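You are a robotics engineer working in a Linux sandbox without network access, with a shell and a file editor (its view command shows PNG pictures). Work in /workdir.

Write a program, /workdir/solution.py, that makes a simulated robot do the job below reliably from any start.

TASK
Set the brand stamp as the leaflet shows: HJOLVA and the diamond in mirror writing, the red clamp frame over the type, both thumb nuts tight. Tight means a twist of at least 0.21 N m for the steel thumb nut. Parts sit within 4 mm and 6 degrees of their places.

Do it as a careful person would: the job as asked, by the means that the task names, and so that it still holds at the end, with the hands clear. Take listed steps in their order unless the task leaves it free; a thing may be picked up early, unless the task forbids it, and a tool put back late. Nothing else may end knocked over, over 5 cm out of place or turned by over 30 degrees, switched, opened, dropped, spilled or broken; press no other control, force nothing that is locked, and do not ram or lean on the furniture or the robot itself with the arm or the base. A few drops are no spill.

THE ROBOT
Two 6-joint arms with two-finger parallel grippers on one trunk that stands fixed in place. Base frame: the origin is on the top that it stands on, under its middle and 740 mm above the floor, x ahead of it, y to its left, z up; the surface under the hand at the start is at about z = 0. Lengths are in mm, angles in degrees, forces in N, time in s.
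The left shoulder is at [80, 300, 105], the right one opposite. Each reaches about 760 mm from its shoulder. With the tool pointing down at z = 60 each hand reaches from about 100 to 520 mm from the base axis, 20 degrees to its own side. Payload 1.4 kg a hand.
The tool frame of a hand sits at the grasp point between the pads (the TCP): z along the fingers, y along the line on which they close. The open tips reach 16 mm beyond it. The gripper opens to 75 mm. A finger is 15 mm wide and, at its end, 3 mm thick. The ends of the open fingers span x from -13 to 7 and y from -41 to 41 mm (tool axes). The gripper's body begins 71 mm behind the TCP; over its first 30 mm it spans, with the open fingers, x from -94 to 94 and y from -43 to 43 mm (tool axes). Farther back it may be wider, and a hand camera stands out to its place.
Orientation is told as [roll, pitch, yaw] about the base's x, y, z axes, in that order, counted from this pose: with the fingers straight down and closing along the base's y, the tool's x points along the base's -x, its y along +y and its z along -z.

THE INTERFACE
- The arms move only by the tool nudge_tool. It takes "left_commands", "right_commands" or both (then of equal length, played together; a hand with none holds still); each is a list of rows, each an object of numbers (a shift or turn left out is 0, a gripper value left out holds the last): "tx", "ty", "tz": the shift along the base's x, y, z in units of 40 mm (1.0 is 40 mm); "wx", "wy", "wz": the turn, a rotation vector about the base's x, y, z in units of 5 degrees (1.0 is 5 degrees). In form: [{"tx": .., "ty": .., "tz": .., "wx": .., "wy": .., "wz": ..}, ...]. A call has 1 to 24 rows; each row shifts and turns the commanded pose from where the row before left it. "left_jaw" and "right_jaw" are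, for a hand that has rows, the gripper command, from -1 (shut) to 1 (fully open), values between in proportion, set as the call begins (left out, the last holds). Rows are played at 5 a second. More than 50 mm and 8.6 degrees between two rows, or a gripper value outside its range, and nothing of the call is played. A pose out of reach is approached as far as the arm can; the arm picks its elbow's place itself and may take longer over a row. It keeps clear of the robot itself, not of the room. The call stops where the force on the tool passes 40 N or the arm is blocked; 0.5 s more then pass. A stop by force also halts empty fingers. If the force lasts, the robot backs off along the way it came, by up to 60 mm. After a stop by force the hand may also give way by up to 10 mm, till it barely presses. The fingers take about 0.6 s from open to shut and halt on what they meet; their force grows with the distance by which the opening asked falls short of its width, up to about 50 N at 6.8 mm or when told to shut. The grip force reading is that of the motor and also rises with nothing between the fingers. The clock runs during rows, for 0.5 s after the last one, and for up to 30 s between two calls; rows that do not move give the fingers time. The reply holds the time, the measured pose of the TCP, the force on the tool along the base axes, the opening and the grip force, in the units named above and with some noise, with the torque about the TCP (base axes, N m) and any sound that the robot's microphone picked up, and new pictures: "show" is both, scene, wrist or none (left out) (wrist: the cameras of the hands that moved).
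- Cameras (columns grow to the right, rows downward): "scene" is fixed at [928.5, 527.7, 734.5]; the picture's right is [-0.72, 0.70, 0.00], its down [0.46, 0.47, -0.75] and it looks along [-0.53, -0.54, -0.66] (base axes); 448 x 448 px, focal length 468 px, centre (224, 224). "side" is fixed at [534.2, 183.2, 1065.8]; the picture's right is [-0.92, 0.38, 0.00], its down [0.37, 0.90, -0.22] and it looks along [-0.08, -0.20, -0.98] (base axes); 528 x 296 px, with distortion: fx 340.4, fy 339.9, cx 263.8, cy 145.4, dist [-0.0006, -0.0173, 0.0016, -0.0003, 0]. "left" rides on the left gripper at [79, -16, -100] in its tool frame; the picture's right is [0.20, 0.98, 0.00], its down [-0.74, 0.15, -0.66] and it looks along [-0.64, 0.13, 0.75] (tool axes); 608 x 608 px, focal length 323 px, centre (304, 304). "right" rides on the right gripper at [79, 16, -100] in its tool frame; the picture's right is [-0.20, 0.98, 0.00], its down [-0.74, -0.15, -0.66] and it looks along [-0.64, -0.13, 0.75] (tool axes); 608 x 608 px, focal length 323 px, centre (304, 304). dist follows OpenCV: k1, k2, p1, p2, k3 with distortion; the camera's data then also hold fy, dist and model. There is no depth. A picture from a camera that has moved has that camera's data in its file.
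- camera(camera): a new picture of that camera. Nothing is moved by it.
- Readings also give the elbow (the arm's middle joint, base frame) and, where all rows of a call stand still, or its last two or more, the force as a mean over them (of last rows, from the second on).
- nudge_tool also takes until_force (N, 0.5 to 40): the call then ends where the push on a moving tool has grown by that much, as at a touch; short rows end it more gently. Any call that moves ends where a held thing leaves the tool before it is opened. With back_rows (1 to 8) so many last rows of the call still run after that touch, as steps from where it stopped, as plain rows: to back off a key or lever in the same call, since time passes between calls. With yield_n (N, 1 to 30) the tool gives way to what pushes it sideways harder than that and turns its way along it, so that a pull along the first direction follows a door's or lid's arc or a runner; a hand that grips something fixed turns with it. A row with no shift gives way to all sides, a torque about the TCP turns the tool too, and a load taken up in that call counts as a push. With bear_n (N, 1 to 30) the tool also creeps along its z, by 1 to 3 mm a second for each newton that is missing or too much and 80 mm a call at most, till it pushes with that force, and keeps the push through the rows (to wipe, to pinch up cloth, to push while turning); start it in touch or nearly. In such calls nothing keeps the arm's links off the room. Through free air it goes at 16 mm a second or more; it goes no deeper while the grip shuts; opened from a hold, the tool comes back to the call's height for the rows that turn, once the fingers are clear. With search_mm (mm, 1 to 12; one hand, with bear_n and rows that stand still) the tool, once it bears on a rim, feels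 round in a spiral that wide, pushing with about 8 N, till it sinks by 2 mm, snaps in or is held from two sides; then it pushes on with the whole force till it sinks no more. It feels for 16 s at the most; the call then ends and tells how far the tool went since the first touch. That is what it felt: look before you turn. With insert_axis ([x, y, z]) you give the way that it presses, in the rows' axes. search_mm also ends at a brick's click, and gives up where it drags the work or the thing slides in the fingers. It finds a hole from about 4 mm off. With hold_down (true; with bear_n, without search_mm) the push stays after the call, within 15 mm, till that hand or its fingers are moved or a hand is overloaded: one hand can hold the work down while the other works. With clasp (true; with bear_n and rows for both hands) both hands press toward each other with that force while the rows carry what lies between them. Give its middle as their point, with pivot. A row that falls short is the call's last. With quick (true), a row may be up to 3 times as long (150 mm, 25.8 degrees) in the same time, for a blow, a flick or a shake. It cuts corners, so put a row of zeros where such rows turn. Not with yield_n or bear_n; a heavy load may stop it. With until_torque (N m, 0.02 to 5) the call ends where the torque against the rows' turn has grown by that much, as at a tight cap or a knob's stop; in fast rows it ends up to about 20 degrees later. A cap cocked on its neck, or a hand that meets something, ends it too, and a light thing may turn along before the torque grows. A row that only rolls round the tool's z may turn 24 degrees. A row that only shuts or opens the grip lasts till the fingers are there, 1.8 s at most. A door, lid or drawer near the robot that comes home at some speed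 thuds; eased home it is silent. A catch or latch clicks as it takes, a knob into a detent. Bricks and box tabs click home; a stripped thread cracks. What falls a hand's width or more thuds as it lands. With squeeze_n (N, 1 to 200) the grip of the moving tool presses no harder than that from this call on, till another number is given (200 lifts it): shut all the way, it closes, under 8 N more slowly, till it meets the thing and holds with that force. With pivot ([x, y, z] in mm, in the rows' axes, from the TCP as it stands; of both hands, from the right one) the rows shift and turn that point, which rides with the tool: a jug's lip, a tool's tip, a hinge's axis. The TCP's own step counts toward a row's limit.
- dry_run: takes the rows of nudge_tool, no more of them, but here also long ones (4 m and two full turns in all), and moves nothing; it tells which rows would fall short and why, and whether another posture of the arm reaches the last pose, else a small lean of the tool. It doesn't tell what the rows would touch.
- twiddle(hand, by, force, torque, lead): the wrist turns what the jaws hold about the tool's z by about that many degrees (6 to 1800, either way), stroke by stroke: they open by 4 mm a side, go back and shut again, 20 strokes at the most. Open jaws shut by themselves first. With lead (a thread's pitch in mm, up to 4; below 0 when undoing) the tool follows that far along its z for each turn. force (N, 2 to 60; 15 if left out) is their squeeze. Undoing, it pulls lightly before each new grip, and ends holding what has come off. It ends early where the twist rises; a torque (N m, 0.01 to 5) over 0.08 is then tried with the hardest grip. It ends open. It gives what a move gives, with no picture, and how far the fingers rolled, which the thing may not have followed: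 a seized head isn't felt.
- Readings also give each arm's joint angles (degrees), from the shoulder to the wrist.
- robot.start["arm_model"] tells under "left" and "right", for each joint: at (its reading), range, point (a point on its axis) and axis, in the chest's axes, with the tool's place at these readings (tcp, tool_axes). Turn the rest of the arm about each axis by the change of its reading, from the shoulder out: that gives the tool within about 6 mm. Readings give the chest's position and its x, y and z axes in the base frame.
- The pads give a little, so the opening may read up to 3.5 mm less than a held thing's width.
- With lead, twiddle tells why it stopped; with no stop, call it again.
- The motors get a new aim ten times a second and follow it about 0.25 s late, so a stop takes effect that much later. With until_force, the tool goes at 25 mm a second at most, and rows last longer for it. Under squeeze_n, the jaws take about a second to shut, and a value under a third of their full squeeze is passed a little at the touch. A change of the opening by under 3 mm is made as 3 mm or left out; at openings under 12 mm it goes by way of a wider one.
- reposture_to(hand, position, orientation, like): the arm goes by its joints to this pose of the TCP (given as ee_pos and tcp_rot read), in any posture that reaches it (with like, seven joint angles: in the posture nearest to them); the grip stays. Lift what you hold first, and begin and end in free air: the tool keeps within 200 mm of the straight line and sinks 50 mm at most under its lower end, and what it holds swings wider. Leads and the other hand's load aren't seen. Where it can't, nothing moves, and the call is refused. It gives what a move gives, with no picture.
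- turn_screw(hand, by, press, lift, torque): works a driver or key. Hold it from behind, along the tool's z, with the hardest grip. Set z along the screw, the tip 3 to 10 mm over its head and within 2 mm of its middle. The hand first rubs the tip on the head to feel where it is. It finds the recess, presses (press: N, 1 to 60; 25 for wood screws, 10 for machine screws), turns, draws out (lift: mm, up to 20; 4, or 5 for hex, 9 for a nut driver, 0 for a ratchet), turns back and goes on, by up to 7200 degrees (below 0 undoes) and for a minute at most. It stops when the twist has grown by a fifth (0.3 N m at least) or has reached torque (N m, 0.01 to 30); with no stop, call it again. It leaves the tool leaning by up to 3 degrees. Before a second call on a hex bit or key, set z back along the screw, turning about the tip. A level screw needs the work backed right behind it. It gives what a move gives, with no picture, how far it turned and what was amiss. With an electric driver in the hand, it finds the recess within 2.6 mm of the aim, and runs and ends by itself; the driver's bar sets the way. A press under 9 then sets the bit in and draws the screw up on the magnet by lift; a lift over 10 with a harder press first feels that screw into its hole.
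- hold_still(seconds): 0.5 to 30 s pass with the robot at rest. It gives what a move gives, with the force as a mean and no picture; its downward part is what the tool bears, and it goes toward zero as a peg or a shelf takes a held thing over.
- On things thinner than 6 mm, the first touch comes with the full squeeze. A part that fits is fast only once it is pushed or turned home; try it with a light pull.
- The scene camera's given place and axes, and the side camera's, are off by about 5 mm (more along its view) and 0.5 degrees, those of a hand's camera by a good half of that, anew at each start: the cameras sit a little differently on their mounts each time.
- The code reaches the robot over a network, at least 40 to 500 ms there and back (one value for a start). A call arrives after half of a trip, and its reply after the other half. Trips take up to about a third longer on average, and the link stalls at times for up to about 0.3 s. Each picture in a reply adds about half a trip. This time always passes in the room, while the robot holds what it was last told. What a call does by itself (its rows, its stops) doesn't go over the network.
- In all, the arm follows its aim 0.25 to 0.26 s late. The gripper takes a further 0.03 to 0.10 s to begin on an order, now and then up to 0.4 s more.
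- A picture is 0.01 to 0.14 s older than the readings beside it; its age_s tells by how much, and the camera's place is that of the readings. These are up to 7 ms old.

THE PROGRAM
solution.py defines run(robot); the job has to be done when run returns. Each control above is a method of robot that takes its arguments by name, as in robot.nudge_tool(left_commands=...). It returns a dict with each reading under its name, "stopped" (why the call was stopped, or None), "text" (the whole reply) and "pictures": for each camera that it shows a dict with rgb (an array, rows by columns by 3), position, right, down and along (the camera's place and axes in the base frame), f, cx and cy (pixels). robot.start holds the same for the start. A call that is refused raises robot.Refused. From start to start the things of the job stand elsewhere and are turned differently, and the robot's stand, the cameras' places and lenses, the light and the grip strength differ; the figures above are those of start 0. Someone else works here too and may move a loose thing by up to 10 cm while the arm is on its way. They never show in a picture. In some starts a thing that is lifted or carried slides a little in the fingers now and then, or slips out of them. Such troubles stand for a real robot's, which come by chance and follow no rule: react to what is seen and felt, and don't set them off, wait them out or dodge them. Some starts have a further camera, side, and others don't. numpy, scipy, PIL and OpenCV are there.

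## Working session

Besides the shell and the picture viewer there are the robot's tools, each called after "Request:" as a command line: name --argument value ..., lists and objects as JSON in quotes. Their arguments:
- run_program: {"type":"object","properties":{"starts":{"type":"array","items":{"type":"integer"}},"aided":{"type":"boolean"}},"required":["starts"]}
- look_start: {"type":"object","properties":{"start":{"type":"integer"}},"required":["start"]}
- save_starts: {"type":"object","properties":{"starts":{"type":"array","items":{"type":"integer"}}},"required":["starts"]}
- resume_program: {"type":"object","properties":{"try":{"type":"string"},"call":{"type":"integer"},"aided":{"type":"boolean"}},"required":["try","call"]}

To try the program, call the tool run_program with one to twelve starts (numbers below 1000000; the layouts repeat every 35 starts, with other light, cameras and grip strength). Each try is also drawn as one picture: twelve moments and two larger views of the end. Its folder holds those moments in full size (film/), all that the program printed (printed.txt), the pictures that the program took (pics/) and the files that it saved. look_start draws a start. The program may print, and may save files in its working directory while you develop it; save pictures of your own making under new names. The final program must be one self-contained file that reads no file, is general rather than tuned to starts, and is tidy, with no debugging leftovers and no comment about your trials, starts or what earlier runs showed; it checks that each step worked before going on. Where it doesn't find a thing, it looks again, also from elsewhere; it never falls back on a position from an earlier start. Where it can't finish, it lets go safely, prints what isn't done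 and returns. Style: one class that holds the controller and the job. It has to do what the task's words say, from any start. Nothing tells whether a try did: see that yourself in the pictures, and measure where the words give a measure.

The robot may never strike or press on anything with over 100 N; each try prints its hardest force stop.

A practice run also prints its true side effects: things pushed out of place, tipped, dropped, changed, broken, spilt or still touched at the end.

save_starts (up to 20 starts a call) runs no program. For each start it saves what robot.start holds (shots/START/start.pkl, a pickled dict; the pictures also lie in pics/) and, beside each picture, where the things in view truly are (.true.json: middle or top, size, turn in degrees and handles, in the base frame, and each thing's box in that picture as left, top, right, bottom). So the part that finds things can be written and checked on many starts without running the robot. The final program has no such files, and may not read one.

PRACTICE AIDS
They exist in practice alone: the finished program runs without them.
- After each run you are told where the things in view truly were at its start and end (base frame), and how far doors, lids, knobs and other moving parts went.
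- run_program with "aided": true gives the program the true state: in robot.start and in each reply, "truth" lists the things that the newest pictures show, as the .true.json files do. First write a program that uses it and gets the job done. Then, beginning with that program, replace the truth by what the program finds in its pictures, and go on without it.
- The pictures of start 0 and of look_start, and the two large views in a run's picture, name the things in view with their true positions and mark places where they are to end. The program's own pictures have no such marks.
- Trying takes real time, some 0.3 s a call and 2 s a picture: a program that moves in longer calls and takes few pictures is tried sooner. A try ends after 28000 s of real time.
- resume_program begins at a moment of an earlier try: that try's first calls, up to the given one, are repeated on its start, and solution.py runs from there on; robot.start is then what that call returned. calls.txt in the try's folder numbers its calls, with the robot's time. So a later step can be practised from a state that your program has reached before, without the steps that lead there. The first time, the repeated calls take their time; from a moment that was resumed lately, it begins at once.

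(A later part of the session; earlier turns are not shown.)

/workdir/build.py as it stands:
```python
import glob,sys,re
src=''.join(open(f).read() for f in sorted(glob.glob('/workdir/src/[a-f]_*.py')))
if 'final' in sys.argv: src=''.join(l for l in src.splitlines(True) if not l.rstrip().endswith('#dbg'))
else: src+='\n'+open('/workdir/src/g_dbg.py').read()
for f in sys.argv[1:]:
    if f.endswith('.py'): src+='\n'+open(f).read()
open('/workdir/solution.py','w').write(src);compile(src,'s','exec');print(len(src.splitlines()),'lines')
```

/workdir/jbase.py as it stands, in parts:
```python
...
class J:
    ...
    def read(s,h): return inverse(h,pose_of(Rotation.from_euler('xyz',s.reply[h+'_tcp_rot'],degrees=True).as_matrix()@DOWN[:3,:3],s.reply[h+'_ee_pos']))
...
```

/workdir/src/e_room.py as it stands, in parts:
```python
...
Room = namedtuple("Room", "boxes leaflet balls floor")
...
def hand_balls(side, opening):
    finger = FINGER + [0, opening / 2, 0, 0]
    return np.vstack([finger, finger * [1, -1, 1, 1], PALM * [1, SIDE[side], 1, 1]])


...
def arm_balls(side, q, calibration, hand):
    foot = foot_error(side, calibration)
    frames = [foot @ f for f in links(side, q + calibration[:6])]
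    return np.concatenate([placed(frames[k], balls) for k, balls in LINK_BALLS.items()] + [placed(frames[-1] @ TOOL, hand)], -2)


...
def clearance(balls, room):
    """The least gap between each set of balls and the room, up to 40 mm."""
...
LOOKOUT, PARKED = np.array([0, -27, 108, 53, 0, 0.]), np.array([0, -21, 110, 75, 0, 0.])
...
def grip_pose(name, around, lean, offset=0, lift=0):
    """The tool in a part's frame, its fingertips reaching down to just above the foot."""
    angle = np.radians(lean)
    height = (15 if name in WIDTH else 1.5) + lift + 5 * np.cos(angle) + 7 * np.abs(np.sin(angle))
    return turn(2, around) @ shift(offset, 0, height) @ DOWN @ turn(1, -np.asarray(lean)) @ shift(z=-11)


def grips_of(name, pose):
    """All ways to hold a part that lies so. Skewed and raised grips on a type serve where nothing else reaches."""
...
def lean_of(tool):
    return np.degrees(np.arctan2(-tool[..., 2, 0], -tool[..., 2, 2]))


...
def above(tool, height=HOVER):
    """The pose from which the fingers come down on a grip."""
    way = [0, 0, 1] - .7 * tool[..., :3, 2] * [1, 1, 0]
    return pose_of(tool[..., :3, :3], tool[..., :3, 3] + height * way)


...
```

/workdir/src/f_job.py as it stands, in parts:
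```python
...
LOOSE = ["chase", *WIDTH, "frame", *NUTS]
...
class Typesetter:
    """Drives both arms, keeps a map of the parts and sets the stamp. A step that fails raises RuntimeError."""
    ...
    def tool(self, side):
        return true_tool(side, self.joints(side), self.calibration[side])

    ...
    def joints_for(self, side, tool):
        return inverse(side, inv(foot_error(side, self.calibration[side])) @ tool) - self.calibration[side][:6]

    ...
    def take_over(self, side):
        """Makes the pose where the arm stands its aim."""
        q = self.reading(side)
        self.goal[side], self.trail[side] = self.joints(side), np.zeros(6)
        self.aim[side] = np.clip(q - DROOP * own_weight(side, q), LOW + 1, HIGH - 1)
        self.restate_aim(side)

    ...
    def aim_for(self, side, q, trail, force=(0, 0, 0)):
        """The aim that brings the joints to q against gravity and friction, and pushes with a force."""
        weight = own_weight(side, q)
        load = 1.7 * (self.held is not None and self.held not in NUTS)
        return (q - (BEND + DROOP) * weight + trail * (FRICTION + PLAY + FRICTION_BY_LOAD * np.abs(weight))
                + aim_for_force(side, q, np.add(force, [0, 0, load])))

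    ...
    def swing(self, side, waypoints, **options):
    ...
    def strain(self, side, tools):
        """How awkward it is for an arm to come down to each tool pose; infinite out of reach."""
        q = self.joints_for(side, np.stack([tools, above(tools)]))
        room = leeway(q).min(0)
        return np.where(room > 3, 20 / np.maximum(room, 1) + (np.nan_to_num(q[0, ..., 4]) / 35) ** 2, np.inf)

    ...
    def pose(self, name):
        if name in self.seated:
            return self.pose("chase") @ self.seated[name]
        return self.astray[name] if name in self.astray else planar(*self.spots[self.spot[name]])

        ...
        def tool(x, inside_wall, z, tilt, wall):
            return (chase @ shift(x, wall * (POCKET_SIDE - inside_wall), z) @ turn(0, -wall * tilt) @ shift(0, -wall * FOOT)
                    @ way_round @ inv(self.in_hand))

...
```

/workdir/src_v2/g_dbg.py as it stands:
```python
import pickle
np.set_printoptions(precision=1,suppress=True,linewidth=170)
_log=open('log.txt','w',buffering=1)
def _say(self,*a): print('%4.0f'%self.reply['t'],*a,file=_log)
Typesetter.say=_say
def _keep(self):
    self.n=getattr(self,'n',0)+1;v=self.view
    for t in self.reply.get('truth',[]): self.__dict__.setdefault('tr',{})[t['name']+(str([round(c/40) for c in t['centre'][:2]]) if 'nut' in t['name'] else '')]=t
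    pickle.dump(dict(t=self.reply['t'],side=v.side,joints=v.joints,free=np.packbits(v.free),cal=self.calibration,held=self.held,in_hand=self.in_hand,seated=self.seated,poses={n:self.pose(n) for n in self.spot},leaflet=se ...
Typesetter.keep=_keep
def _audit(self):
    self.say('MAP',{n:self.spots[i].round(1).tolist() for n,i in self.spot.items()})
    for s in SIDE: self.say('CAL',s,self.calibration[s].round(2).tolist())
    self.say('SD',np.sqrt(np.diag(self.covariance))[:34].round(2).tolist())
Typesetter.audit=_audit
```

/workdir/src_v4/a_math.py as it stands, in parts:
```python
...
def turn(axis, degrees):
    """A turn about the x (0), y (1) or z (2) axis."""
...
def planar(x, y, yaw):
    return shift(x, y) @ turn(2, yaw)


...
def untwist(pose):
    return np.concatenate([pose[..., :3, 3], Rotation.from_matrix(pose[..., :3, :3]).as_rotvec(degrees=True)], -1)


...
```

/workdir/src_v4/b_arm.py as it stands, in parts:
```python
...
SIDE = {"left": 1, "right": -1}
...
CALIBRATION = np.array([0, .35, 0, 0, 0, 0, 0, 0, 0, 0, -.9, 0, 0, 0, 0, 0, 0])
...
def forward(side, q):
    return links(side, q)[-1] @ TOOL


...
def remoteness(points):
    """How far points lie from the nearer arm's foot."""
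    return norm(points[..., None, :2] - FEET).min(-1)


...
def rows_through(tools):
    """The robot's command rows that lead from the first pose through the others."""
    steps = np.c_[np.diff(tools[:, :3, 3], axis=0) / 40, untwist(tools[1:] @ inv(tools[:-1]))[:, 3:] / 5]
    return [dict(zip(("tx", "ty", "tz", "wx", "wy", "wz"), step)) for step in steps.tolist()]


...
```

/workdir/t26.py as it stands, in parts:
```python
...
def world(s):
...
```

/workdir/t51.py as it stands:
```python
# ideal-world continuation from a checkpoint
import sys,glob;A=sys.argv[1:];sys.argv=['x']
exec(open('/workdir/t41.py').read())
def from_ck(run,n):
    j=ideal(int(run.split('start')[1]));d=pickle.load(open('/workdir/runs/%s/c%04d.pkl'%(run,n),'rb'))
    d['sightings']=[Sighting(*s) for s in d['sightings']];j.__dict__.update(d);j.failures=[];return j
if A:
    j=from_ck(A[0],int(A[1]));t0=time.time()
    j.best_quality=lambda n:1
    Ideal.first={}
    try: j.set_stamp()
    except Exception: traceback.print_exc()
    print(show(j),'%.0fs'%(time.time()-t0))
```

Request:
run_program --starts '[23,18,32,16,19,20,21,22,24,25,28,29]' --aided true

```text
start 23: the program ran to its end; ended at 1688 s after 892 calls; force stops 0; side effects: none; picture: runs/022_start23/film.png
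truly, at the start (base frame, mm): stamp chase middle [470.0, -158.0, 20.0], turned -167.0 degrees; diamond type middle [337.0, -55.0, 18.0], turned 22.0 degrees; letter a type middle [525.0, 104.0, 18.0], turned -49.0 degrees; letter v type middle [711.0, 42.0, 18.0], turned 129.0 degrees; letter l type middle [203.0, -61.0, 18.0], turned 75.0 degrees; letter o type middle [489.0, -44.0, 18.0], turned 166.0 degrees; letter j type middle [208.0, 64.0, 18.0], turned -48.0 degrees; letter h type middle [377.0, 122.0, 18.0], turned 38.0 degrees; clamp frame middle [447.0, 25.0, 5.0], turned -180.0 degrees; steel thumb nut middle [701.0, -141.0, 6.0], turned -57.0 degrees; steel thumb nut middle [244.0, -149.0, 6.0], turned 168.0 degrees; leaflet middle [454.0, -353.0, 133.0], turned -177.0 degrees; trial roll middle [-100.0, -390.0, 49.0], turned 140.0 degrees
truly, at the end (base frame, mm): stamp chase middle [470.0, -158.0, 20.0], turned -167.0 degrees; diamond type middle [544.0, -141.0, 28.0], turned 13.0 degrees; letter a type middle [521.0, -146.0, 28.0], turned -167.0 degrees; letter v type middle [495.0, -152.0, 28.0], turned -167.0 degrees; letter l type middle [471.0, -158.0, 28.0], turned -167.0 degrees; letter o type middle [447.0, -163.0, 28.0], turned -167.0 degrees; letter j type middle [423.0, -169.0, 28.0], turned -167.0 degrees; letter h type middle [401.0, -174.0, 28.0], turned 13.0 degrees; clamp frame middle [470.0, -158.0, 23.0], turned -167.0 degrees; steel thumb nut middle [587.0, -131.0, 33.0], turned -58.0 degrees; steel thumb nut middle [353.0, -185.0, 33.0], turned 160.0 degrees; leaflet middle [454.0, -353.0, 133.0], turned -177.0 degrees; trial roll middle [-100.0, -390.0, 49.0], turned 140.0 degrees
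Trying again: the right arm was stopped: stopped in row 4 (right hand): the held thing left the tool; the commanded pose is now the measured one.
Trying again: the left arm was stopped: stopped in row 16 (left hand): the held thing left the tool; the commanded pose is now the measured one.
Trying again: the V was not seen under the hand.
The stamp is set.

start 18: the program ran to its end; ended at 1627 s after 813 calls; force stops 0; side effects: none; picture: runs/022_start18/film.png
truly, at the start (base frame, mm): stamp chase middle [400.0, -69.0, 20.0], turned -177.0 degrees; diamond type middle [197.0, -14.0, 18.0], turned -97.0 degrees; letter a type middle [449.0, -167.0, 18.0], turned 19.0 degrees; letter v type middle [641.0, 20.0, 18.0], turned 111.0 degrees; letter l type middle [156.0, -72.0, 18.0], turned 61.0 degrees; letter o type middle [627.0, -172.0, 18.0], turned 38.0 degrees; letter j type middle [396.0, -224.0, 18.0], turned 73.0 degrees; letter h type middle [689.0, -93.0, 18.0], turned -18.0 degrees; clamp frame middle [348.0, 164.0, 5.0], turned -150.0 degrees; steel thumb nut middle [573.0, 103.0, 6.0], turned 3.0 degrees; steel thumb nut middle [350.0, -162.0, 6.0], turned 154.0 degrees; leaflet middle [396.0, -359.0, 133.0], turned 180.0 degrees
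truly, at the end (base frame, mm): stamp chase middle [400.0, -69.0, 20.0], turned -177.0 degrees; diamond type middle [476.0, -65.0, 28.0], turned -177.0 degrees; letter a type middle [453.0, -67.0, 28.0], turned -177.0 degrees; letter v type middle [425.0, -68.0, 28.0], turned -177.0 degrees; letter l type middle [401.0, -69.0, 28.0], turned -177.0 degrees; letter o type middle [376.0, -70.0, 28.0], turned 3.0 degrees; letter j type middle [352.0, -71.0, 28.0], turned -177.0 degrees; letter h type middle [330.0, -72.0, 28.0], turned -178.0 degrees; clamp frame middle [401.0, -69.0, 23.0], turned 2.0 degrees; steel thumb nut middle [520.0, -63.0, 33.0], turned 125.0 degrees; steel thumb nut middle [280.0, -75.0, 33.0], turned 175.0 degrees; leaflet middle [396.0, -359.0, 133.0], turned 180.0 degrees; trial roll middle [-100.0, -390.0, 49.0], turned 140.0 degrees
Trying again: the right arm was stopped: stopped in row 4 (right hand): the held thing left the tool; the commanded pose is now the measured one.
Trying again: the frame was not seen under the hand.
Trying again: the left arm was stopped: stopped in row 8 (left hand): the held thing left the tool; the commanded pose is now the measured one.
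Trying again: the frame was not seen under the hand.
Trying again: the left arm was stopped: stopped in row 21 (left hand): the held thing left the tool; the commanded pose is now the measured one.
The stamp is set.

start 32: the program ran to its end; ended at 2181 s after 1048 calls; force stops 0; side effects: none; picture: runs/022_start32/film.png
truly, at the start (base frame, mm): stamp chase middle [404.0, -84.0, 20.0], turned -169.0 degrees; diamond type middle [181.0, -223.0, 18.0], turned -41.0 degrees; letter a type middle [322.0, -198.0, 18.0], turned 38.0 degrees; letter v type middle [535.0, 208.0, 18.0], turned -173.0 degrees; letter l type middle [472.0, 147.0, 18.0], turned -37.0 degrees; letter o type middle [748.0, -2.0, 18.0], turned 2.0 degrees; letter j type middle [197.0, -144.0, 18.0], turned -103.0 degrees; letter h type middle [644.0, -176.0, 18.0], turned 122.0 degrees; clamp frame middle [452.0, 30.0, 5.0], turned 180.0 degrees; steel thumb nut middle [799.0, 131.0, 6.0], turned 37.0 degrees; steel thumb nut middle [222.0, 158.0, 6.0], turned -15.0 degrees; leaflet middle [455.0, -356.0, 133.0], turned -178.0 degrees
truly, at the end (base frame, mm): stamp chase middle [404.0, -84.0, 20.0], turned -169.0 degrees; diamond type middle [479.0, -69.0, 28.0], turned 11.0 degrees; letter a type middle [456.0, -74.0, 28.0], turned -169.0 degrees; letter v type middle [429.0, -79.0, 28.0], turned -169.0 degrees; letter l type middle [405.0, -84.0, 28.0], turned -169.0 degrees; letter o type middle [381.0, -89.0, 28.0], turned 11.0 degrees; letter j type middle [357.0, -94.0, 28.0], turned -169.0 degrees; letter h type middle [335.0, -98.0, 28.0], turned 12.0 degrees; clamp frame middle [405.0, -84.0, 23.0], turned -169.0 degrees; steel thumb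 nut middle [522.0, -61.0, 33.0], turned 47.0 degrees; steel thumb nut middle [286.0, -108.0, 33.0], turned -6.0 degrees; leaflet middle [455.0, -356.0, 133.0], turned -178.0 degrees; trial roll middle [-100.0, -390.0, 49.0], turned 140.0 degrees
Trying again: the frame was not seen under the hand.
Trying again: the frame does not go down.
Trying again: the frame does not go down.
Trying again: the nut 1 does not go onto its stud.
Trying again: the chase was not seen under the hand.
Trying again: the nut 1 does not go onto its stud.
The stamp is set.

start 16: the program ran to its end; ended at 1641 s after 852 calls; force stops 0; side effects: none; picture: runs/022_start16/film.png
truly, at the start (base frame, mm): stamp chase middle [370.0, 32.0, 20.0], turned 94.0 degrees; diamond type middle [476.0, -67.0, 18.0], turned 41.0 degrees; letter a type middle [471.0, 7.0, 18.0], turned 28.0 degrees; letter v type middle [332.0, 288.0, 18.0], turned -40.0 degrees; letter l type middle [489.0, 107.0, 18.0], turned -52.0 degrees; letter o type middle [127.0, 239.0, 18.0], turned -13.0 degrees; letter j type middle [340.0, -212.0, 18.0], turned 41.0 degrees; letter h type middle [422.0, 315.0, 18.0], turned -128.0 degrees; clamp frame middle [251.0, 63.0, 5.0], turned -87.0 degrees; steel thumb nut middle [161.0, 341.0, 6.0], turned -25.0 degrees; steel thumb nut middle [182.0, -78.0, 6.0], turned -22.0 degrees; leaflet middle [643.0, 61.0, 133.0], turned -92.0 degrees; trial roll middle [690.0, -500.0, 49.0], turned -130.0 degrees
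truly, at the end (base frame, mm): stamp chase middle [370.0, 32.0, 20.0], turned 94.0 degrees; diamond type middle [376.0, -44.0, 28.0], turned 94.0 degrees; letter a type middle [374.0, -20.0, 28.0], turned 94.0 degrees; letter v type middle [372.0, 7.0, 28.0], turned 94.0 degrees; letter l type middle [371.0, 31.0, 28.0], turned 94.0 degrees; letter o type middle [127.0, 239.0, 18.0], turned -13.0 degrees; letter j type middle [340.0, -212.0, 18.0], turned 41.0 degrees; letter h type middle [422.0, 315.0, 18.0], turned -128.0 degrees; clamp frame middle [187.0, 155.0, 5.0], turned -120.0 degrees; steel thumb nut middle [219.0, 357.0, 6.0], turned 7.0 degrees; steel thumb nut middle [182.0, -78.0, 6.0], turned -22.0 degrees
Giving up: the O has failed too often.
Not done: the O is not set, the J is not set, the H is not set, the frame is not set, the nut 1 is not set, the nut 2 is not set.

start 19: the program ran to its end; ended at 1497 s after 710 calls; force stops 0; side effects: none; picture: runs/022_start19/film.png
truly, at the start (base frame, mm): stamp chase middle [371.0, 111.0, 20.0], turned -100.0 degrees; diamond type middle [472.0, -65.0, 18.0], turned 154.0 degrees; letter a type middle [542.0, -155.0, 18.0], turned -75.0 degrees; letter v type middle [169.0, 265.0, 18.0], turned -69.0 degrees; letter l type middle [403.0, -145.0, 18.0], turned 94.0 degrees; letter o type middle [273.0, 273.0, 18.0], turned 170.0 degrees; letter j type middle [305.0, -179.0, 18.0], turned 112.0 degrees; letter h type middle [476.0, 158.0, 18.0], turned 178.0 degrees; clamp frame middle [205.0, 73.0, 5.0], turned -73.0 degrees; steel thumb nut middle [325.0, 450.0, 6.0], turned -112.0 degrees; steel thumb nut middle [107.0, -88.0, 6.0], turned 19.0 degrees; leaflet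 middle [618.0, 127.0, 133.0], turned -90.0 degrees; trial roll middle [690.0, -450.0, 49.0], turned -130.0 degrees
truly, at the end (base frame, mm): stamp chase middle [371.0, 111.0, 20.0], turned -100.0 degrees; diamond type middle [383.0, 186.0, 28.0], turned -100.0 degrees; letter a type middle [379.0, 163.0, 28.0], turned -100.0 degrees; letter v type middle [375.0, 136.0, 28.0], turned -100.0 degrees; letter l type middle [371.0, 112.0, 28.0], turned -100.0 degrees; letter o type middle [367.0, 87.0, 28.0], turned 80.0 degrees; letter j type middle [363.0, 64.0, 28.0], turned -100.0 degrees; letter h type middle [359.0, 41.0, 28.0], turned 80.0 degrees; clamp frame middle [371.0, 110.0, 23.0], turned -100.0 degrees; steel thumb nut middle [391.0, 229.0, 33.0], turned -176.0 degrees; steel thumb nut middle [351.0, -8.0, 33.0], turned 74.0 degrees; leaflet middle [618.0, 127.0, 133.0], turned -90.0 degrees
The stamp is set.

start 20: the program ran to its end; ended at 1736 s after 795 calls; force stops 0; side effects: none; picture: runs/022_start20/film.png
truly, at the start (base frame, mm): stamp chase middle [390.0, 14.0, 20.0], turned -86.0 degrees; diamond type middle [478.0, 16.0, 18.0], turned 37.0 degrees; letter a type middle [313.0, -232.0, 18.0], turned 53.0 degrees; letter v type middle [399.0, 394.0, 18.0], turned -70.0 degrees; letter l type middle [195.0, -160.0, 18.0], turned -29.0 degrees; letter o type middle [341.0, 333.0, 18.0], turned 31.0 degrees; letter j type middle [305.0, -150.0, 18.0], turned 158.0 degrees; letter h type middle [431.0, 214.0, 18.0], turned 131.0 degrees; clamp frame middle [247.0, 226.0, 5.0], turned -175.0 degrees; steel thumb nut middle [471.0, 102.0, 6.0], turned -83.0 degrees; steel thumb nut middle [390.0, -238.0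, 6.0], turned -25.0 degrees; leaflet middle [638.0, 41.0, 133.0], turned -85.0 degrees; trial roll middle [690.0, -500.0, 49.0], turned -130.0 degrees
truly, at the end (base frame, mm): stamp chase middle [389.0, 14.0, 20.0], turned -86.0 degrees; diamond type middle [384.0, 90.0, 28.0], turned 94.0 degrees; letter a type middle [386.0, 66.0, 28.0], turned -86.0 degrees; letter v type middle [388.0, 39.0, 28.0], turned -86.0 degrees; letter l type middle [389.0, 15.0, 28.0], turned -86.0 degrees; letter o type middle [391.0, -10.0, 28.0], turned -86.0 degrees; letter j type middle [392.0, -34.0, 28.0], turned -87.0 degrees; letter h type middle [394.0, -57.0, 28.0], turned 93.0 degrees; clamp frame middle [389.0, 14.0, 23.0], turned 94.0 degrees; steel thumb nut middle [382.0, 133.0, 33.0], turned -143.0 degrees; steel thumb nut middle [397.0, -106.0, 33.0], turned 10.0 degrees
Trying again: the left arm was stopped: stopped in row 5 (left hand): the held thing left the tool; the commanded pose is now the measured one.
Trying again: the nut 2 was not seen under the hand.
The stamp is set.

start 21: the program ran to its end; ended at 1437 s after 737 calls; force stops 0; side effects: none; picture: runs/022_start21/film.png
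truly, at the start (base frame, mm): stamp chase middle [386.0, 114.0, 20.0], turned 89.0 degrees; diamond type middle [482.0, -33.0, 18.0], turned -142.0 degrees; letter a type middle [407.0, -101.0, 18.0], turned -54.0 degrees; letter v type middle [251.0, 335.0, 18.0], turned -22.0 degrees; letter l type middle [380.0, -160.0, 18.0], turned -52.0 degrees; letter o type middle [436.0, 434.0, 18.0], turned 148.0 degrees; letter j type middle [227.0, -189.0, 18.0], turned -8.0 degrees; letter h type middle [328.0, 425.0, 18.0], turned -133.0 degrees; clamp frame middle [181.0, 92.0, 5.0], turned -107.0 degrees; steel thumb nut middle [456.0, 367.0, 6.0], turned -156.0 degrees; steel thumb nut middle [297.0, 99.0, 6.0], turned -140.0 degrees; leaflet middle [636.0, 115.0, 133.0], turned -88.0 degrees; trial roll middle [690.0, -450.0, 49.0], turned -130.0 degrees
truly, at the end (base frame, mm): stamp chase middle [386.0, 114.0, 20.0], turned 89.0 degrees; diamond type middle [384.0, 38.0, 28.0], turned -91.0 degrees; letter a type middle [384.0, 61.0, 28.0], turned 89.0 degrees; letter v type middle [385.0, 89.0, 28.0], turned 89.0 degrees; letter l type middle [386.0, 113.0, 28.0], turned 89.0 degrees; letter o type middle [386.0, 138.0, 28.0], turned 89.0 degrees; letter j type middle [387.0, 162.0, 28.0], turned 89.0 degrees; letter h type middle [388.0, 185.0, 28.0], turned 89.0 degrees; clamp frame middle [385.0, 113.0, 23.0], turned -91.0 degrees; steel thumb nut middle [389.0, 234.0, 33.0], turned -180.0 degrees; steel thumb nut middle [383.0, -6.0, 33.0], turned -151.0 degrees; leaflet middle [636.0, 115.0, 133.0], turned -88.0 degrees
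Trying again: the right arm was stopped: stopped in row 6 (right hand): the held thing left the tool; the commanded pose is now the measured one.
Trying again: the left arm was stopped: stopped in row 9 (left hand): the held thing left the tool; the commanded pose is now the measured one.
The stamp is set.

start 22: the program ran to its end; ended at 1427 s after 652 calls; force stops 0; side effects: none; picture: runs/022_start22/film.png
truly, at the start (base frame, mm): stamp chase middle [367.0, 104.0, 20.0], turned 90.0 degrees; diamond type middle [593.0, -95.0, 18.0], turned -28.0 degrees; letter a type middle [268.0, -54.0, 18.0], turned 131.0 degrees; letter v type middle [196.0, 169.0, 18.0], turned -4.0 degrees; letter l type middle [297.0, -137.0, 18.0], turned 35.0 degrees; letter o type middle [213.0, 356.0, 18.0], turned -95.0 degrees; letter j type middle [460.0, 131.0, 18.0], turned -19.0 degrees; letter h type middle [159.0, 263.0, 18.0], turned -53.0 degrees; clamp frame middle [277.0, 156.0, 5.0], turned -90.0 degrees; steel thumb nut middle [364.0, 307.0, 6.0], turned -50.0 degrees; steel thumb nut middle [185.0, 25.0, 6.0], turned 117.0 degrees; leaflet middle [652.0, 178.0, 133.0], turned -88.0 degrees; trial roll middle [690.0, -400.0, 49.0], turned -130.0 degrees
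truly, at the end (base frame, mm): stamp chase middle [367.0, 104.0, 20.0], turned 90.0 degrees; diamond type middle [367.0, 28.0, 28.0], turned 90.0 degrees; letter a type middle [367.0, 51.0, 28.0], turned 90.0 degrees; letter v type middle [366.0, 79.0, 28.0], turned 90.0 degrees; letter l type middle [366.0, 103.0, 28.0], turned 90.0 degrees; letter o type middle [366.0, 128.0, 28.0], turned 90.0 degrees; letter j type middle [367.0, 152.0, 28.0], turned 90.0 degrees; letter h type middle [366.0, 176.0, 28.0], turned -90.0 degrees; clamp frame middle [366.0, 105.0, 23.0], turned -90.0 degrees; steel thumb nut middle [366.0, 224.0, 33.0], turned -64.0 degrees; steel thumb nut middle [367.0, -16.0, 33.0], turned 135.0 degrees; leaflet middle [652.0, 178.0, 133.0], turned -88.0 degrees
The stamp is set.

start 24: the program ran to its end; ended at 1677 s after 882 calls; force stops 0; side effects: none; picture: runs/022_start24/film.png
truly, at the start (base frame, mm): stamp chase middle [441.0, 222.0, 20.0], turned -77.0 degrees; diamond type middle [234.0, -15.0, 18.0], turned -7.0 degrees; letter a type middle [396.0, -350.0, 18.0], turned 57.0 degrees; letter v type middle [374.0, -62.0, 18.0], turned -28.0 degrees; letter l type middle [309.0, -76.0, 18.0], turned -119.0 degrees; letter o type middle [298.0, 198.0, 18.0], turned -178.0 degrees; letter j type middle [493.0, -71.0, 18.0], turned 89.0 degrees; letter h type middle [441.0, 1.0, 18.0], turned 117.0 degrees; clamp frame middle [343.0, -195.0, 5.0], turned 8.0 degrees; steel thumb nut middle [273.0, 411.0, 6.0], turned -142.0 degrees; steel thumb nut middle [267.0, -353.0, 6.0], turned -162.0 degrees; leaflet middle [648.0, 45.0, 133.0], turned -94.0 degrees
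truly, at the end (base frame, mm): stamp chase middle [441.0, 222.0, 20.0], turned -77.0 degrees; diamond type middle [424.0, 296.0, 28.0], turned -77.0 degrees; letter a type middle [429.0, 273.0, 28.0], turned -77.0 degrees; letter v type middle [435.0, 246.0, 28.0], turned -77.0 degrees; letter l type middle [441.0, 223.0, 28.0], turned -77.0 degrees; letter o type middle [446.0, 199.0, 28.0], turned 103.0 degrees; letter j type middle [452.0, 175.0, 28.0], turned -77.0 degrees; letter h type middle [457.0, 153.0, 28.0], turned 103.0 degrees; clamp frame middle [440.0, 223.0, 23.0], turned 103.0 degrees; steel thumb nut middle [414.0, 339.0, 33.0], turned -125.0 degrees; steel thumb nut middle [468.0, 105.0, 33.0], turned 171.0 degrees
Trying again: the left arm was stopped: stopped in row 4 (left hand): the held thing left the tool; the commanded pose is now the measured one.
The stamp is set.

start 25: the program ran to its end; ended at 1323 s after 719 calls; force stops 0; side effects: none; picture: runs/022_start25/film.png
truly, at the start (base frame, mm): stamp chase middle [394.0, 94.0, 20.0], turned -85.0 degrees; diamond type middle [345.0, -319.0, 18.0], turned -12.0 degrees; letter a type middle [316.0, -133.0, 18.0], turned 144.0 degrees; letter v type middle [258.0, 154.0, 18.0], turned 103.0 degrees; letter l type middle [498.0, 111.0, 18.0], turned -82.0 degrees; letter o type middle [322.0, 366.0, 18.0], turned -32.0 degrees; letter j type middle [314.0, -221.0, 18.0], turned -54.0 degrees; letter h type middle [261.0, 412.0, 18.0], turned -98.0 degrees; clamp frame middle [210.0, -28.0, 5.0], turned 102.0 degrees; steel thumb nut middle [478.0, 374.0, 6.0], turned 23.0 degrees; steel thumb nut middle [434.0, -98.0, 6.0], turned 32.0 degrees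; leaflet middle [649.0, 32.0, 133.0], turned -88.0 degrees; trial roll middle [690.0, -500.0, 49.0], turned -130.0 degrees
truly, at the end (base frame, mm): stamp chase middle [394.0, 94.0, 20.0], turned -85.0 degrees; diamond type middle [386.0, 170.0, 28.0], turned 95.0 degrees; letter a type middle [389.0, 146.0, 28.0], turned -85.0 degrees; letter v type middle [391.0, 119.0, 28.0], turned -85.0 degrees; letter l type middle [393.0, 95.0, 28.0], turned -85.0 degrees; letter o type middle [396.0, 70.0, 28.0], turned -85.0 degrees; letter j type middle [398.0, 46.0, 28.0], turned -85.0 degrees; letter h type middle [400.0, 24.0, 28.0], turned 95.0 degrees; clamp frame middle [393.0, 93.0, 23.0], turned 95.0 degrees; steel thumb nut middle [383.0, 213.0, 33.0], turned -10.0 degrees; steel thumb nut middle [405.0, -26.0, 33.0], turned 47.0 degrees
The stamp is set.

start 28: the program ran to its end; ended at 1296 s after 622 calls; force stops 0; side effects: none; picture: runs/022_start28/film.png
truly, at the start (base frame, mm): stamp chase middle [363.0, 50.0, 20.0], turned -84.0 degrees; diamond type middle [207.0, -125.0, 18.0], turned 60.0 degrees; letter a type middle [330.0, -172.0, 18.0], turned 55.0 degrees; letter v type middle [459.0, 39.0, 18.0], turned 158.0 degrees; letter l type middle [316.0, -277.0, 18.0], turned 124.0 degrees; letter o type middle [328.0, 273.0, 18.0], turned 107.0 degrees; letter j type middle [155.0, 4.0, 18.0], turned 23.0 degrees; letter h type middle [457.0, 116.0, 18.0], turned -174.0 degrees; clamp frame middle [265.0, 50.0, 5.0], turned -90.0 degrees; steel thumb nut middle [185.0, 160.0, 6.0], turned -137.0 degrees; steel thumb nut middle [485.0, -201.0, 6.0], turned -82.0 degrees; leaflet middle [609.0, 62.0, 133.0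], turned -88.0 degrees; trial roll middle [690.0, -500.0, 49.0], turned -130.0 degrees
truly, at the end (base frame, mm): stamp chase middle [363.0, 50.0, 20.0], turned -84.0 degrees; diamond type middle [355.0, 126.0, 28.0], turned 96.0 degrees; letter a type middle [357.0, 103.0, 28.0], turned -84.0 degrees; letter v type middle [361.0, 75.0, 28.0], turned -84.0 degrees; letter l type middle [363.0, 52.0, 28.0], turned -84.0 degrees; letter o type middle [366.0, 27.0, 28.0], turned 96.0 degrees; letter j type middle [368.0, 3.0, 28.0], turned -84.0 degrees; letter h type middle [371.0, -20.0, 28.0], turned 96.0 degrees; clamp frame middle [363.0, 49.0, 23.0], turned -84.0 degrees; steel thumb nut middle [350.0, 170.0, 33.0], turned -51.0 degrees; steel thumb nut middle [376.0, -69.0, 33.0], turned -72.0 degrees; leaflet middle [609.0, 62.0, 133.0], turned -88.0 degrees
Trying again: the A was not seen under the hand.
The stamp is set.

start 29: the program ran to its end; ended at 1583 s after 713 calls; force stops 0; side effects: none; picture: runs/022_start29/film.png
truly, at the start (base frame, mm): stamp chase middle [438.0, 115.0, 20.0], turned -134.0 degrees; diamond type middle [161.0, 225.0, 18.0], turned 18.0 degrees; letter a type middle [427.0, -30.0, 18.0], turned 108.0 degrees; letter v type middle [495.0, 13.0, 18.0], turned -77.0 degrees; letter l type middle [245.0, 137.0, 18.0], turned -167.0 degrees; letter o type middle [681.0, 208.0, 18.0], turned -24.0 degrees; letter j type middle [251.0, -20.0, 18.0], turned 152.0 degrees; letter h type middle [592.0, 156.0, 18.0], turned 42.0 degrees; clamp frame middle [409.0, 368.0, 5.0], turned -169.0 degrees; steel thumb nut middle [542.0, 307.0, 6.0], turned -87.0 degrees; steel thumb nut middle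 [287.0, -121.0, 6.0], turned -36.0 degrees; trial roll middle [276.0, -488.0, 49.0], turned -175.0 degrees; leaflet middle [653.0, -38.0, 133.0], turned -139.0 degrees
truly, at the end (base frame, mm): stamp chase middle [438.0, 116.0, 20.0], turned -134.0 degrees; diamond type middle [490.0, 171.0, 28.0], turned -134.0 degrees; letter a type middle [474.0, 154.0, 28.0], turned -134.0 degrees; letter v type middle [455.0, 134.0, 28.0], turned -134.0 degrees; letter l type middle [438.0, 117.0, 28.0], turned -134.0 degrees; letter o type middle [421.0, 98.0, 28.0], turned 46.0 degrees; letter j type middle [405.0, 81.0, 28.0], turned -134.0 degrees; letter h type middle [389.0, 64.0, 28.0], turned 47.0 degrees; clamp frame middle [437.0, 115.0, 23.0], turned -133.0 degrees; steel thumb nut middle [520.0, 202.0, 33.0], turned -104.0 degrees; steel thumb nut middle [355.0, 29.0, 33.0], turned -9.0 degrees; trial roll middle [276.0, -488.0, 49.0], turned -175.0 degrees
Trying again: the chase was not seen under the hand.
The stamp is set.
```

```bash
cd /workdir && export OMP_NUM_THREADS=1 OPENBLAS_NUM_THREADS=1 && grep "PLAN\|TROUBLE\|RELAY\|MAP\|CAL\|CHECK" runs/022_start16/log.txt | cut -c1-330 | sed -n 1,70p; python3 t41.py "[16]"
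```

```text
   2 CHECKPOINT 2 survey
  59 MAP {'H': [421.7, 315.8, -128.0], 'V': [330.6, 288.2, -40.3], 'J': [340.1, -211.9, 41.5], 'diamond': [475.4, -67.2, 41.6], 'A': [470.5, 7.0, 27.9], 'L': [488.8, 107.0, -52.3], 'chase': [370.3, 32.2, 94.2], 'frame': [249.5, 62.7, 93.1], 'nut 1': [181.3, -78.1, -1.5], 'O': [124.9, 239.2, -13.7], 'nut 2': [158.2, 341.0, 0.1]}
  59 CAL left [-0.06, 0.46, -0.02, -0.74, 0.33, -2.26, -0.92, 2.19, 0.46, 0.15, -0.83, 3.37, 0.29, 3.67, 0.0, 0.07, -0.0]
  59 CAL right [-0.05, 0.51, 0.23, -0.65, 0.95, -1.5, 0.95, -2.07, 1.43, -0.01, -1.04, 3.1, 1.78, 2.81, -0.06, 0.11, -0.01]
  59 CHECKPOINT 25 chase
  59 CHECKPOINT 25 diamond
  59 PLAN diamond 4.4 right [ -3.8   0.   32.4   0.  -20.    0. ] 0.0 50.0 True
 126 CHECKPOINT 60 A
 126 PLAN A 5.2 right [ -3.8   0.   32.4   0.  -20.    0. ] 0.0 50.0 True
 201 CHECKPOINT 100 V
 201 PLAN V 10.0 left [ -1.9   0.   32.    0.  -10.    0. ] 0.0 50.0 False
 232 RELAY V [340. 240.   0.   0.   0.  90.] 10
 255 CHECKPOINT 125 V
 255 PLAN V 4.9 left [  3.8  -0.   32.4  31.3  -0.  177.3] 0.0 50.0 True
 323 CHECKPOINT 159 L
 323 PLAN L 10.5 left [ -3.8   0.   32.4   0.  -20.    0. ] 0.0 50.0 False
 347 RELAY L [460.   0.   0.   0.   0.   0.] 20
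 368 CHECKPOINT 182 L
 368 PLAN L 6.6 right [ -0.8   0.   32.4   0.  -20.    0. ] 0.0 50.0 True
 441 CHECKPOINT 220 O
 448 PLAN nut 2 2.3 left [ 0.3  1.9 18.5 -7.   8.3 79.8] 0.0 52.0 False
 480 RELAY nut 2 [220. 360.   0.   0.   0.  30.] -10
 498 CHECKPOINT 247 O
 505 PLAN frame 0.9 left [  1.9  -0.   18.5  15.7  -0.  179.3] 0.0 75.0 False
 530 RELAY frame [220. 120.   0.   0.   0.  90.] 10
 551 CHECKPOINT 272 O
 556 PLAN frame 0.9 left [  0.   -0.   17.5   0.   -0.  180. ] 0.0 75.0 False
 581 RELAY frame [190. 150.   0.   0.   0.  60.] 0
 602 CHECKPOINT 299 O
 607 PLAN frame 0.9 left [  0.   -0.   17.5   0.   -0.  180. ] 0.0 75.0 False
 632 RELAY frame [190. 150.   0.   0.   0.  60.] 0
 652 CHECKPOINT 326 O
 656 PLAN frame 1.0 left [  0.   -0.   17.5   0.   -0.  180. ] 0.0 75.0 False
 678 RELAY frame [190. 150.   0.   0.   0.  60.] 0
 697 CHECKPOINT 350 O
 702 PLAN frame 1.0 left [  0.   -0.   17.5   0.   -0.  180. ] 0.0 75.0 False
 725 RELAY frame [190. 150.   0.   0.   0.  60.] 0
 744 CHECKPOINT 375 O
 748 PLAN frame 1.0 left [  0.   -0.   17.5   0.   -0.  180. ] 0.0 75.0 False
 777 RELAY frame [190. 150.   0.   0.   0.  60.] 0
 795 CHECKPOINT 403 O
 800 PLAN frame 1.0 left [  0.   -0.   17.5   0.   -0.  180. ] 0.0 75.0 False
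 828 RELAY frame [190. 150.   0.   0.   0.  60.] 0
 847 CHECKPOINT 431 O
 852 PLAN frame 1.0 left [  0.   -0.   17.5   0.   -0.  180. ] 0.0 75.0 False
 877 RELAY frame [190. 150.   0.   0.   0.  60.] 0
 896 CHECKPOINT 457 O
 900 PLAN frame 1.0 left [  0.   -0.   17.5   0.   -0.  180. ] 0.0 75.0 False
 922 RELAY frame [190. 150.   0.   0.   0.  60.] 0
 942 CHECKPOINT 482 O
 947 PLAN frame 1.0 left [  0.   -0.   17.5   0.   -0.  180. ] 0.0 75.0 False
 969 RELAY frame [190. 150.   0.   0.   0.  60.] 0
 988 CHECKPOINT 506 O
 993 PLAN frame 1.0 left [  0.   -0.   17.5   0.   -0.  180. ] 0.0 75.0 False
1016 RELAY frame [190. 150.   0.   0.   0.  60.] 0
1035 CHECKPOINT 532 O
1040 PLAN frame 1.0 left [  0.   -0.   17.5   0.   -0.  180. ] 0.0 75.0 False
1063 RELAY frame [190. 150.   0.   0.   0.  60.] 0
1082 CHECKPOINT 557 O
1086 PLAN frame 1.0 left [  0.   -0.   17.5   0.   -0.  180. ] 0.0 75.0 False
1112 RELAY frame [190. 150.   0.   0.   0.  60.] 0
1131 CHECKPOINT 584 O
1136 PLAN frame 1.0 left [  0.   -0.   17.5   0.   -0.  180. ] 0.0 75.0 False
1159 RELAY frame [190. 150.   0.   0.   0.  60.] 0
1177 CHECKPOINT 608 O
1182 PLAN frame 1.0 left [  0.   -0.   17.5   0.   -0.  180. ] 0.0 75.0 False
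1204 RELAY frame [190. 150.   0.   0.   0.  60.] 0
1223 CHECKPOINT 632 O
1228 PLAN frame 1.0 left [  0.   -0.   17.5   0.   -0.  180. ] 0.0 75.0 False
1252 RELAY frame [190. 150.   0.   0.   0.  60.] 0
The stamp is set.
16 d:r(4.9) A:r(5.3) V:l(9.9)> V:l(4.8) L:l(10.4)> L:r(6.7) O:l(25.2)> O:l(4.5) J:r(7.9) H:l(4.9) f:l(4.6) n1:l(5.4) [l10 176] n2:r(3.9) [r10 176] 6s
```

View /workdir/runs/022_start16/film.png

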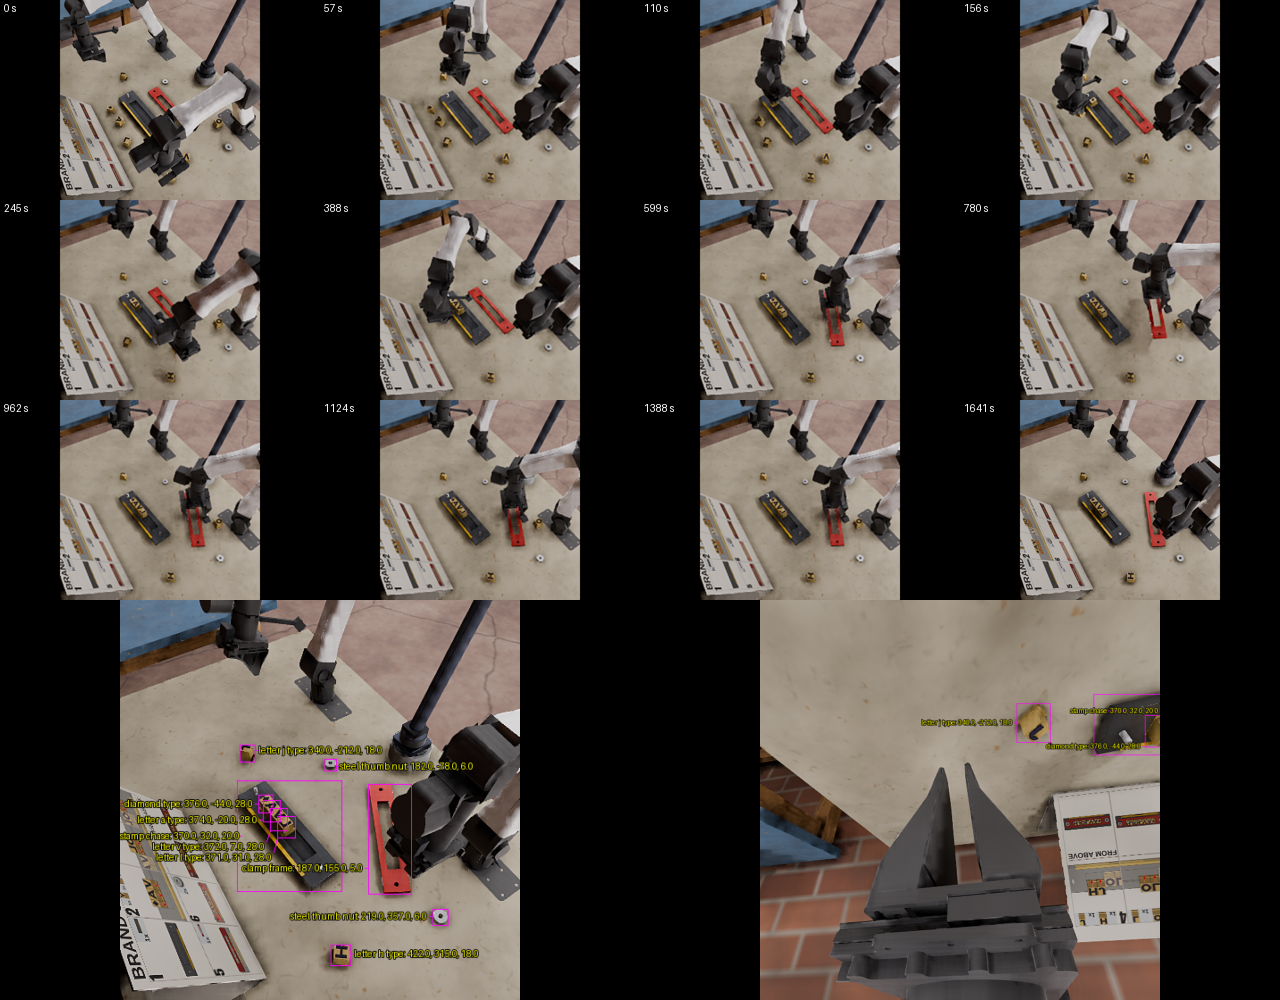

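```bash
cd /workdir && export OMP_NUM_THREADS=1 OPENBLAS_NUM_THREADS=1 && cat > t54.py <<'EOF'
import sys;sys.argv=['x']
exec(open('/workdir/t51.py').read())
j=from_ck('022_start16',220);j.best_quality=lambda n:1
name='O';print(untwist(j.pose(name)),j.parking)
g=grips_of(name,j.pose(name));tools=j.pose(name)@turn(2,g.skew)@g.tool
for side in SIDE:
    st=j.strain(side,tools);i=np.nonzero(np.isfinite(st))[0];print(side,len(i),'of',len(st))
    room=j.room(side,[name])
    for label,r in (('all',room),('no other arm',room._replace(balls=None)),('nothing',Room([],None,None,0))):
        gap=np.min([clearance(arm_balls(side,j.joints_for(side,above(tools[i],h)),j.calibration[side],hand_balls(side,40)),r) for h in (0,20,62)],0)
        k=np.argsort(-gap)[:4]
        print(' ',label,[(round(gap[a],1),round(float(lean_of(g.tool[i[a]]))),int(g.skew[i[a]]),round(st[i[a]],1),round(g.cost[i[a]],1)) for a in k])
        if label=='all': print(j.joints_for(side,tools[i[k]]))
import itertools
print([(s,[ (n,round(float(remoteness(T[:3,3])))) for n in LOOSE for T in [w.pose(n)] if remoteness(T[:3,3])<150]) for s in range(35) for w in [world(s)] if any(remoteness(w.pose(n)[:3,3])<150 for n in LOOSE)])
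EOF
python3 t54.py
```

```text
[126.1 239.6   0.    0.    0.  -13.6] {'left': array([  0., -21., 110.,  75.,   0.,   0.]), 'right': array([  0., -21., 110.,  75.,   0.,   0.])}
left 95 of 884
  all [(np.float64(-2.5), -20, 25, np.float64(3.5), np.float64(13.6)), (np.float64(-2.9), -20, 25, np.float64(3.6), np.float64(13.3)), (np.float64(-3.3), -20, 25, np.float64(3.7), np.float64(13.6)), (np.float64(-3.3), -10, 25, np.float64(2.6), np.float64(12.7))]
[[-13.4  -8.6 141.6  66.4  -8.8 -21.1]
 [-13.8  -9.3 142.2  66.4  -9.  -21.5]
 [-14.2 -10.  142.7  66.5  -9.1 -21.9]
 [-18.3 -20.9 145.8  64.8  -5.6 -27. ]]
  no other arm [(np.float64(-2.5), -20, 25, np.float64(3.5), np.float64(13.6)), (np.float64(-2.9), -20, 25, np.float64(3.6), np.float64(13.3)), (np.float64(-3.3), -20, 25, np.float64(3.7), np.float64(13.6)), (np.float64(-3.3), -10, 25, np.float64(2.6), np.float64(12.7))]
  nothing [(np.float64(-2.5), -20, 25, np.float64(3.5), np.float64(13.6)), (np.float64(-2.9), -20, 25, np.float64(3.6), np.float64(13.3)), (np.float64(-3.3), -20, 25, np.float64(3.7), np.float64(13.6)), (np.float64(-3.3), -10, 25, np.float64(2.6), np.float64(12.7))]
right 136 of 884
  all [(np.float64(0.1), 55, 25, np.float64(0.8), np.float64(33.6)), (np.float64(-1.6), 50, 25, np.float64(0.8), np.float64(32.5)), (np.float64(-3.5), 55, 25, np.float64(0.8), np.float64(33.2)), (np.float64(-4.3), 55, 13, np.float64(0.6), np.float64(27.6))]
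[[ 77.5  28.3 104.4  -5.6  19.2 -11.7]
 [ 78.2  29.8  98.2   4.1  17.5 -13. ]
 [ 77.8  29.  103.3  -5.2  19.  -11.6]
 [ 81.   26.8 107.2  -8.9   6.6  -2.3]]
  no other arm [(np.float64(10.8), 45, -25, np.float64(3.0), np.float64(31.5)), (np.float64(7.0), 45, -25, np.float64(3.0), np.float64(31.1)), (np.float64(6.0), 45, -25, np.float64(2.9), np.float64(17.0)), (np.float64(3.7), 50, -25, np.float64(3.0), np.float64(31.7))]
  nothing [(np.float64(15.7), 50, -25, np.float64(3.0), np.float64(32.5)), (np.float64(15.6), 50, -25, np.float64(3.0), np.float64(32.1)), (np.float64(11.8), 50, -25, np.float64(3.0), np.float64(31.7)), (np.float64(10.8), 45, -25, np.float64(3.0), np.float64(31.5))]
[(4, [('H', 119)]), (7, [('V', 148)]), (8, [('O', 141), ('nut 2', 134)]), (11, [('nut 1', 114)]), (12, [('J', 135)]), (13, [('V', 122)]), (16, [('O', 91), ('nut 1', 109)]), (17, [('L', 101)]), (19, [('V', 114)]), (22, [('H', 106)]), (27, [('V', 124), ('J', 140)]), (29, [('diamond', 126)]), (31, [('O', 141), ('J', 138)]), (32, [('diamond', 143)])]
```

```bash
cd /workdir && export OMP_NUM_THREADS=1 OPENBLAS_NUM_THREADS=1 && cat > x4.py <<'EOF'
def run(robot):
    j=Typesetter(robot);side='left';j.take_over(side);r=np.random.default_rng(0);out=[]
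    j.swing(side,[PARKED],opening=45)
    n=0
    while n<420:
        a,d=np.radians(r.uniform(-110,110)),r.uniform(70,125)
        T=planar(60+d*np.cos(a),300+d*np.sin(a),r.uniform(0,360))@grip_pose('O',0,r.choice([-40,-30,-20,-10,0,10]))
        if np.isinf(j.strain(side,T[None])[0]): continue
        q=j.joints_for(side,T);b=arm_balls(side,q,CALIBRATION,hand_balls(side,45));b=b[b[:,3]<40]
        gap=(np.maximum(np.hypot(b[:,0]-60,b[:,1]-300)-67,b[:,2]-180)-b[:,3]).min()
        if not -32<gap<6: continue
        aims=[j.aim[side],j.aim_for(side,j.joints_for(side,above(T)),0),j.aim_for(side,q,0)]
        t=robot.dry_run(left_commands=rows_through(forward(side,aims)))['text'];n+=1
        out.append((T,q,aims[-1],gap,t))
        if n<8: print(gap,t)
    pickle.dump(out,open('guard.pkl','wb'))
EOF
python3 build.py x4.py
```

```text
2244 lines
```

Request:
run_program --starts '[16]' --aided true

```text
start 16: the program ran to its end; ended at 173 s after 422 calls; force stops 0; side effects: none; picture: runs/023_start16/film.png
truly, at the start (base frame, mm): stamp chase middle [370.0, 32.0, 20.0], turned 94.0 degrees; diamond type middle [476.0, -67.0, 18.0], turned 41.0 degrees; letter a type middle [471.0, 7.0, 18.0], turned 28.0 degrees; letter v type middle [332.0, 288.0, 18.0], turned -40.0 degrees; letter l type middle [489.0, 107.0, 18.0], turned -52.0 degrees; letter o type middle [127.0, 239.0, 18.0], turned -13.0 degrees; letter j type middle [340.0, -212.0, 18.0], turned 41.0 degrees; letter h type middle [422.0, 315.0, 18.0], turned -128.0 degrees; clamp frame middle [251.0, 63.0, 5.0], turned -87.0 degrees; steel thumb nut middle [161.0, 341.0, 6.0], turned -25.0 degrees; steel thumb nut middle [182.0, -78.0, 6.0], turned -22.0 degrees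; leaflet middle [643.0, 61.0, 133.0], turned -92.0 degrees; trial roll middle [690.0, -500.0, 49.0], turned -130.0 degrees
truly, at the end (base frame, mm): stamp chase middle [370.0, 32.0, 20.0], turned 94.0 degrees; diamond type middle [476.0, -67.0, 18.0], turned 41.0 degrees; letter a type middle [471.0, 7.0, 18.0], turned 28.0 degrees; letter v type middle [332.0, 288.0, 18.0], turned -40.0 degrees; letter l type middle [489.0, 107.0, 18.0], turned -52.0 degrees; letter o type middle [127.0, 239.0, 18.0], turned -13.0 degrees; letter j type middle [340.0, -212.0, 18.0], turned 41.0 degrees; letter h type middle [422.0, 315.0, 18.0], turned -128.0 degrees; clamp frame middle [251.0, 63.0, 5.0], turned -87.0 degrees; steel thumb nut middle [161.0, 341.0, 6.0], turned -25.0 degrees; steel thumb nut middle [182.0, -78.0, 6.0], turned -22.0 degrees; trial roll middle [690.0, -500.0, 49.0], turned -130.0 degrees; leaflet middle [643.0, 61.0, 133.0], turned -92.0 degrees
-12.986418213713549 every row is in reach
-0.8928308962848064 every row is in reach
-8.595567798200847 left hand would fall short: row 1, 2 (row 1: the arm would meet the robot's body; short by 26.0 mm and 13.0 degrees; no clear posture reaches the last pose from here)
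-14.753091155815 every row is in reach
-24.99352889356983 left hand would fall short: row 2 (row 2: the arm would meet the robot's body; short by 47.0 mm and 0.0 degrees; no clear posture reaches the last pose from here)
-8.981255353160577 every row is in reach
-22.06250457980873 every row is in reach
```

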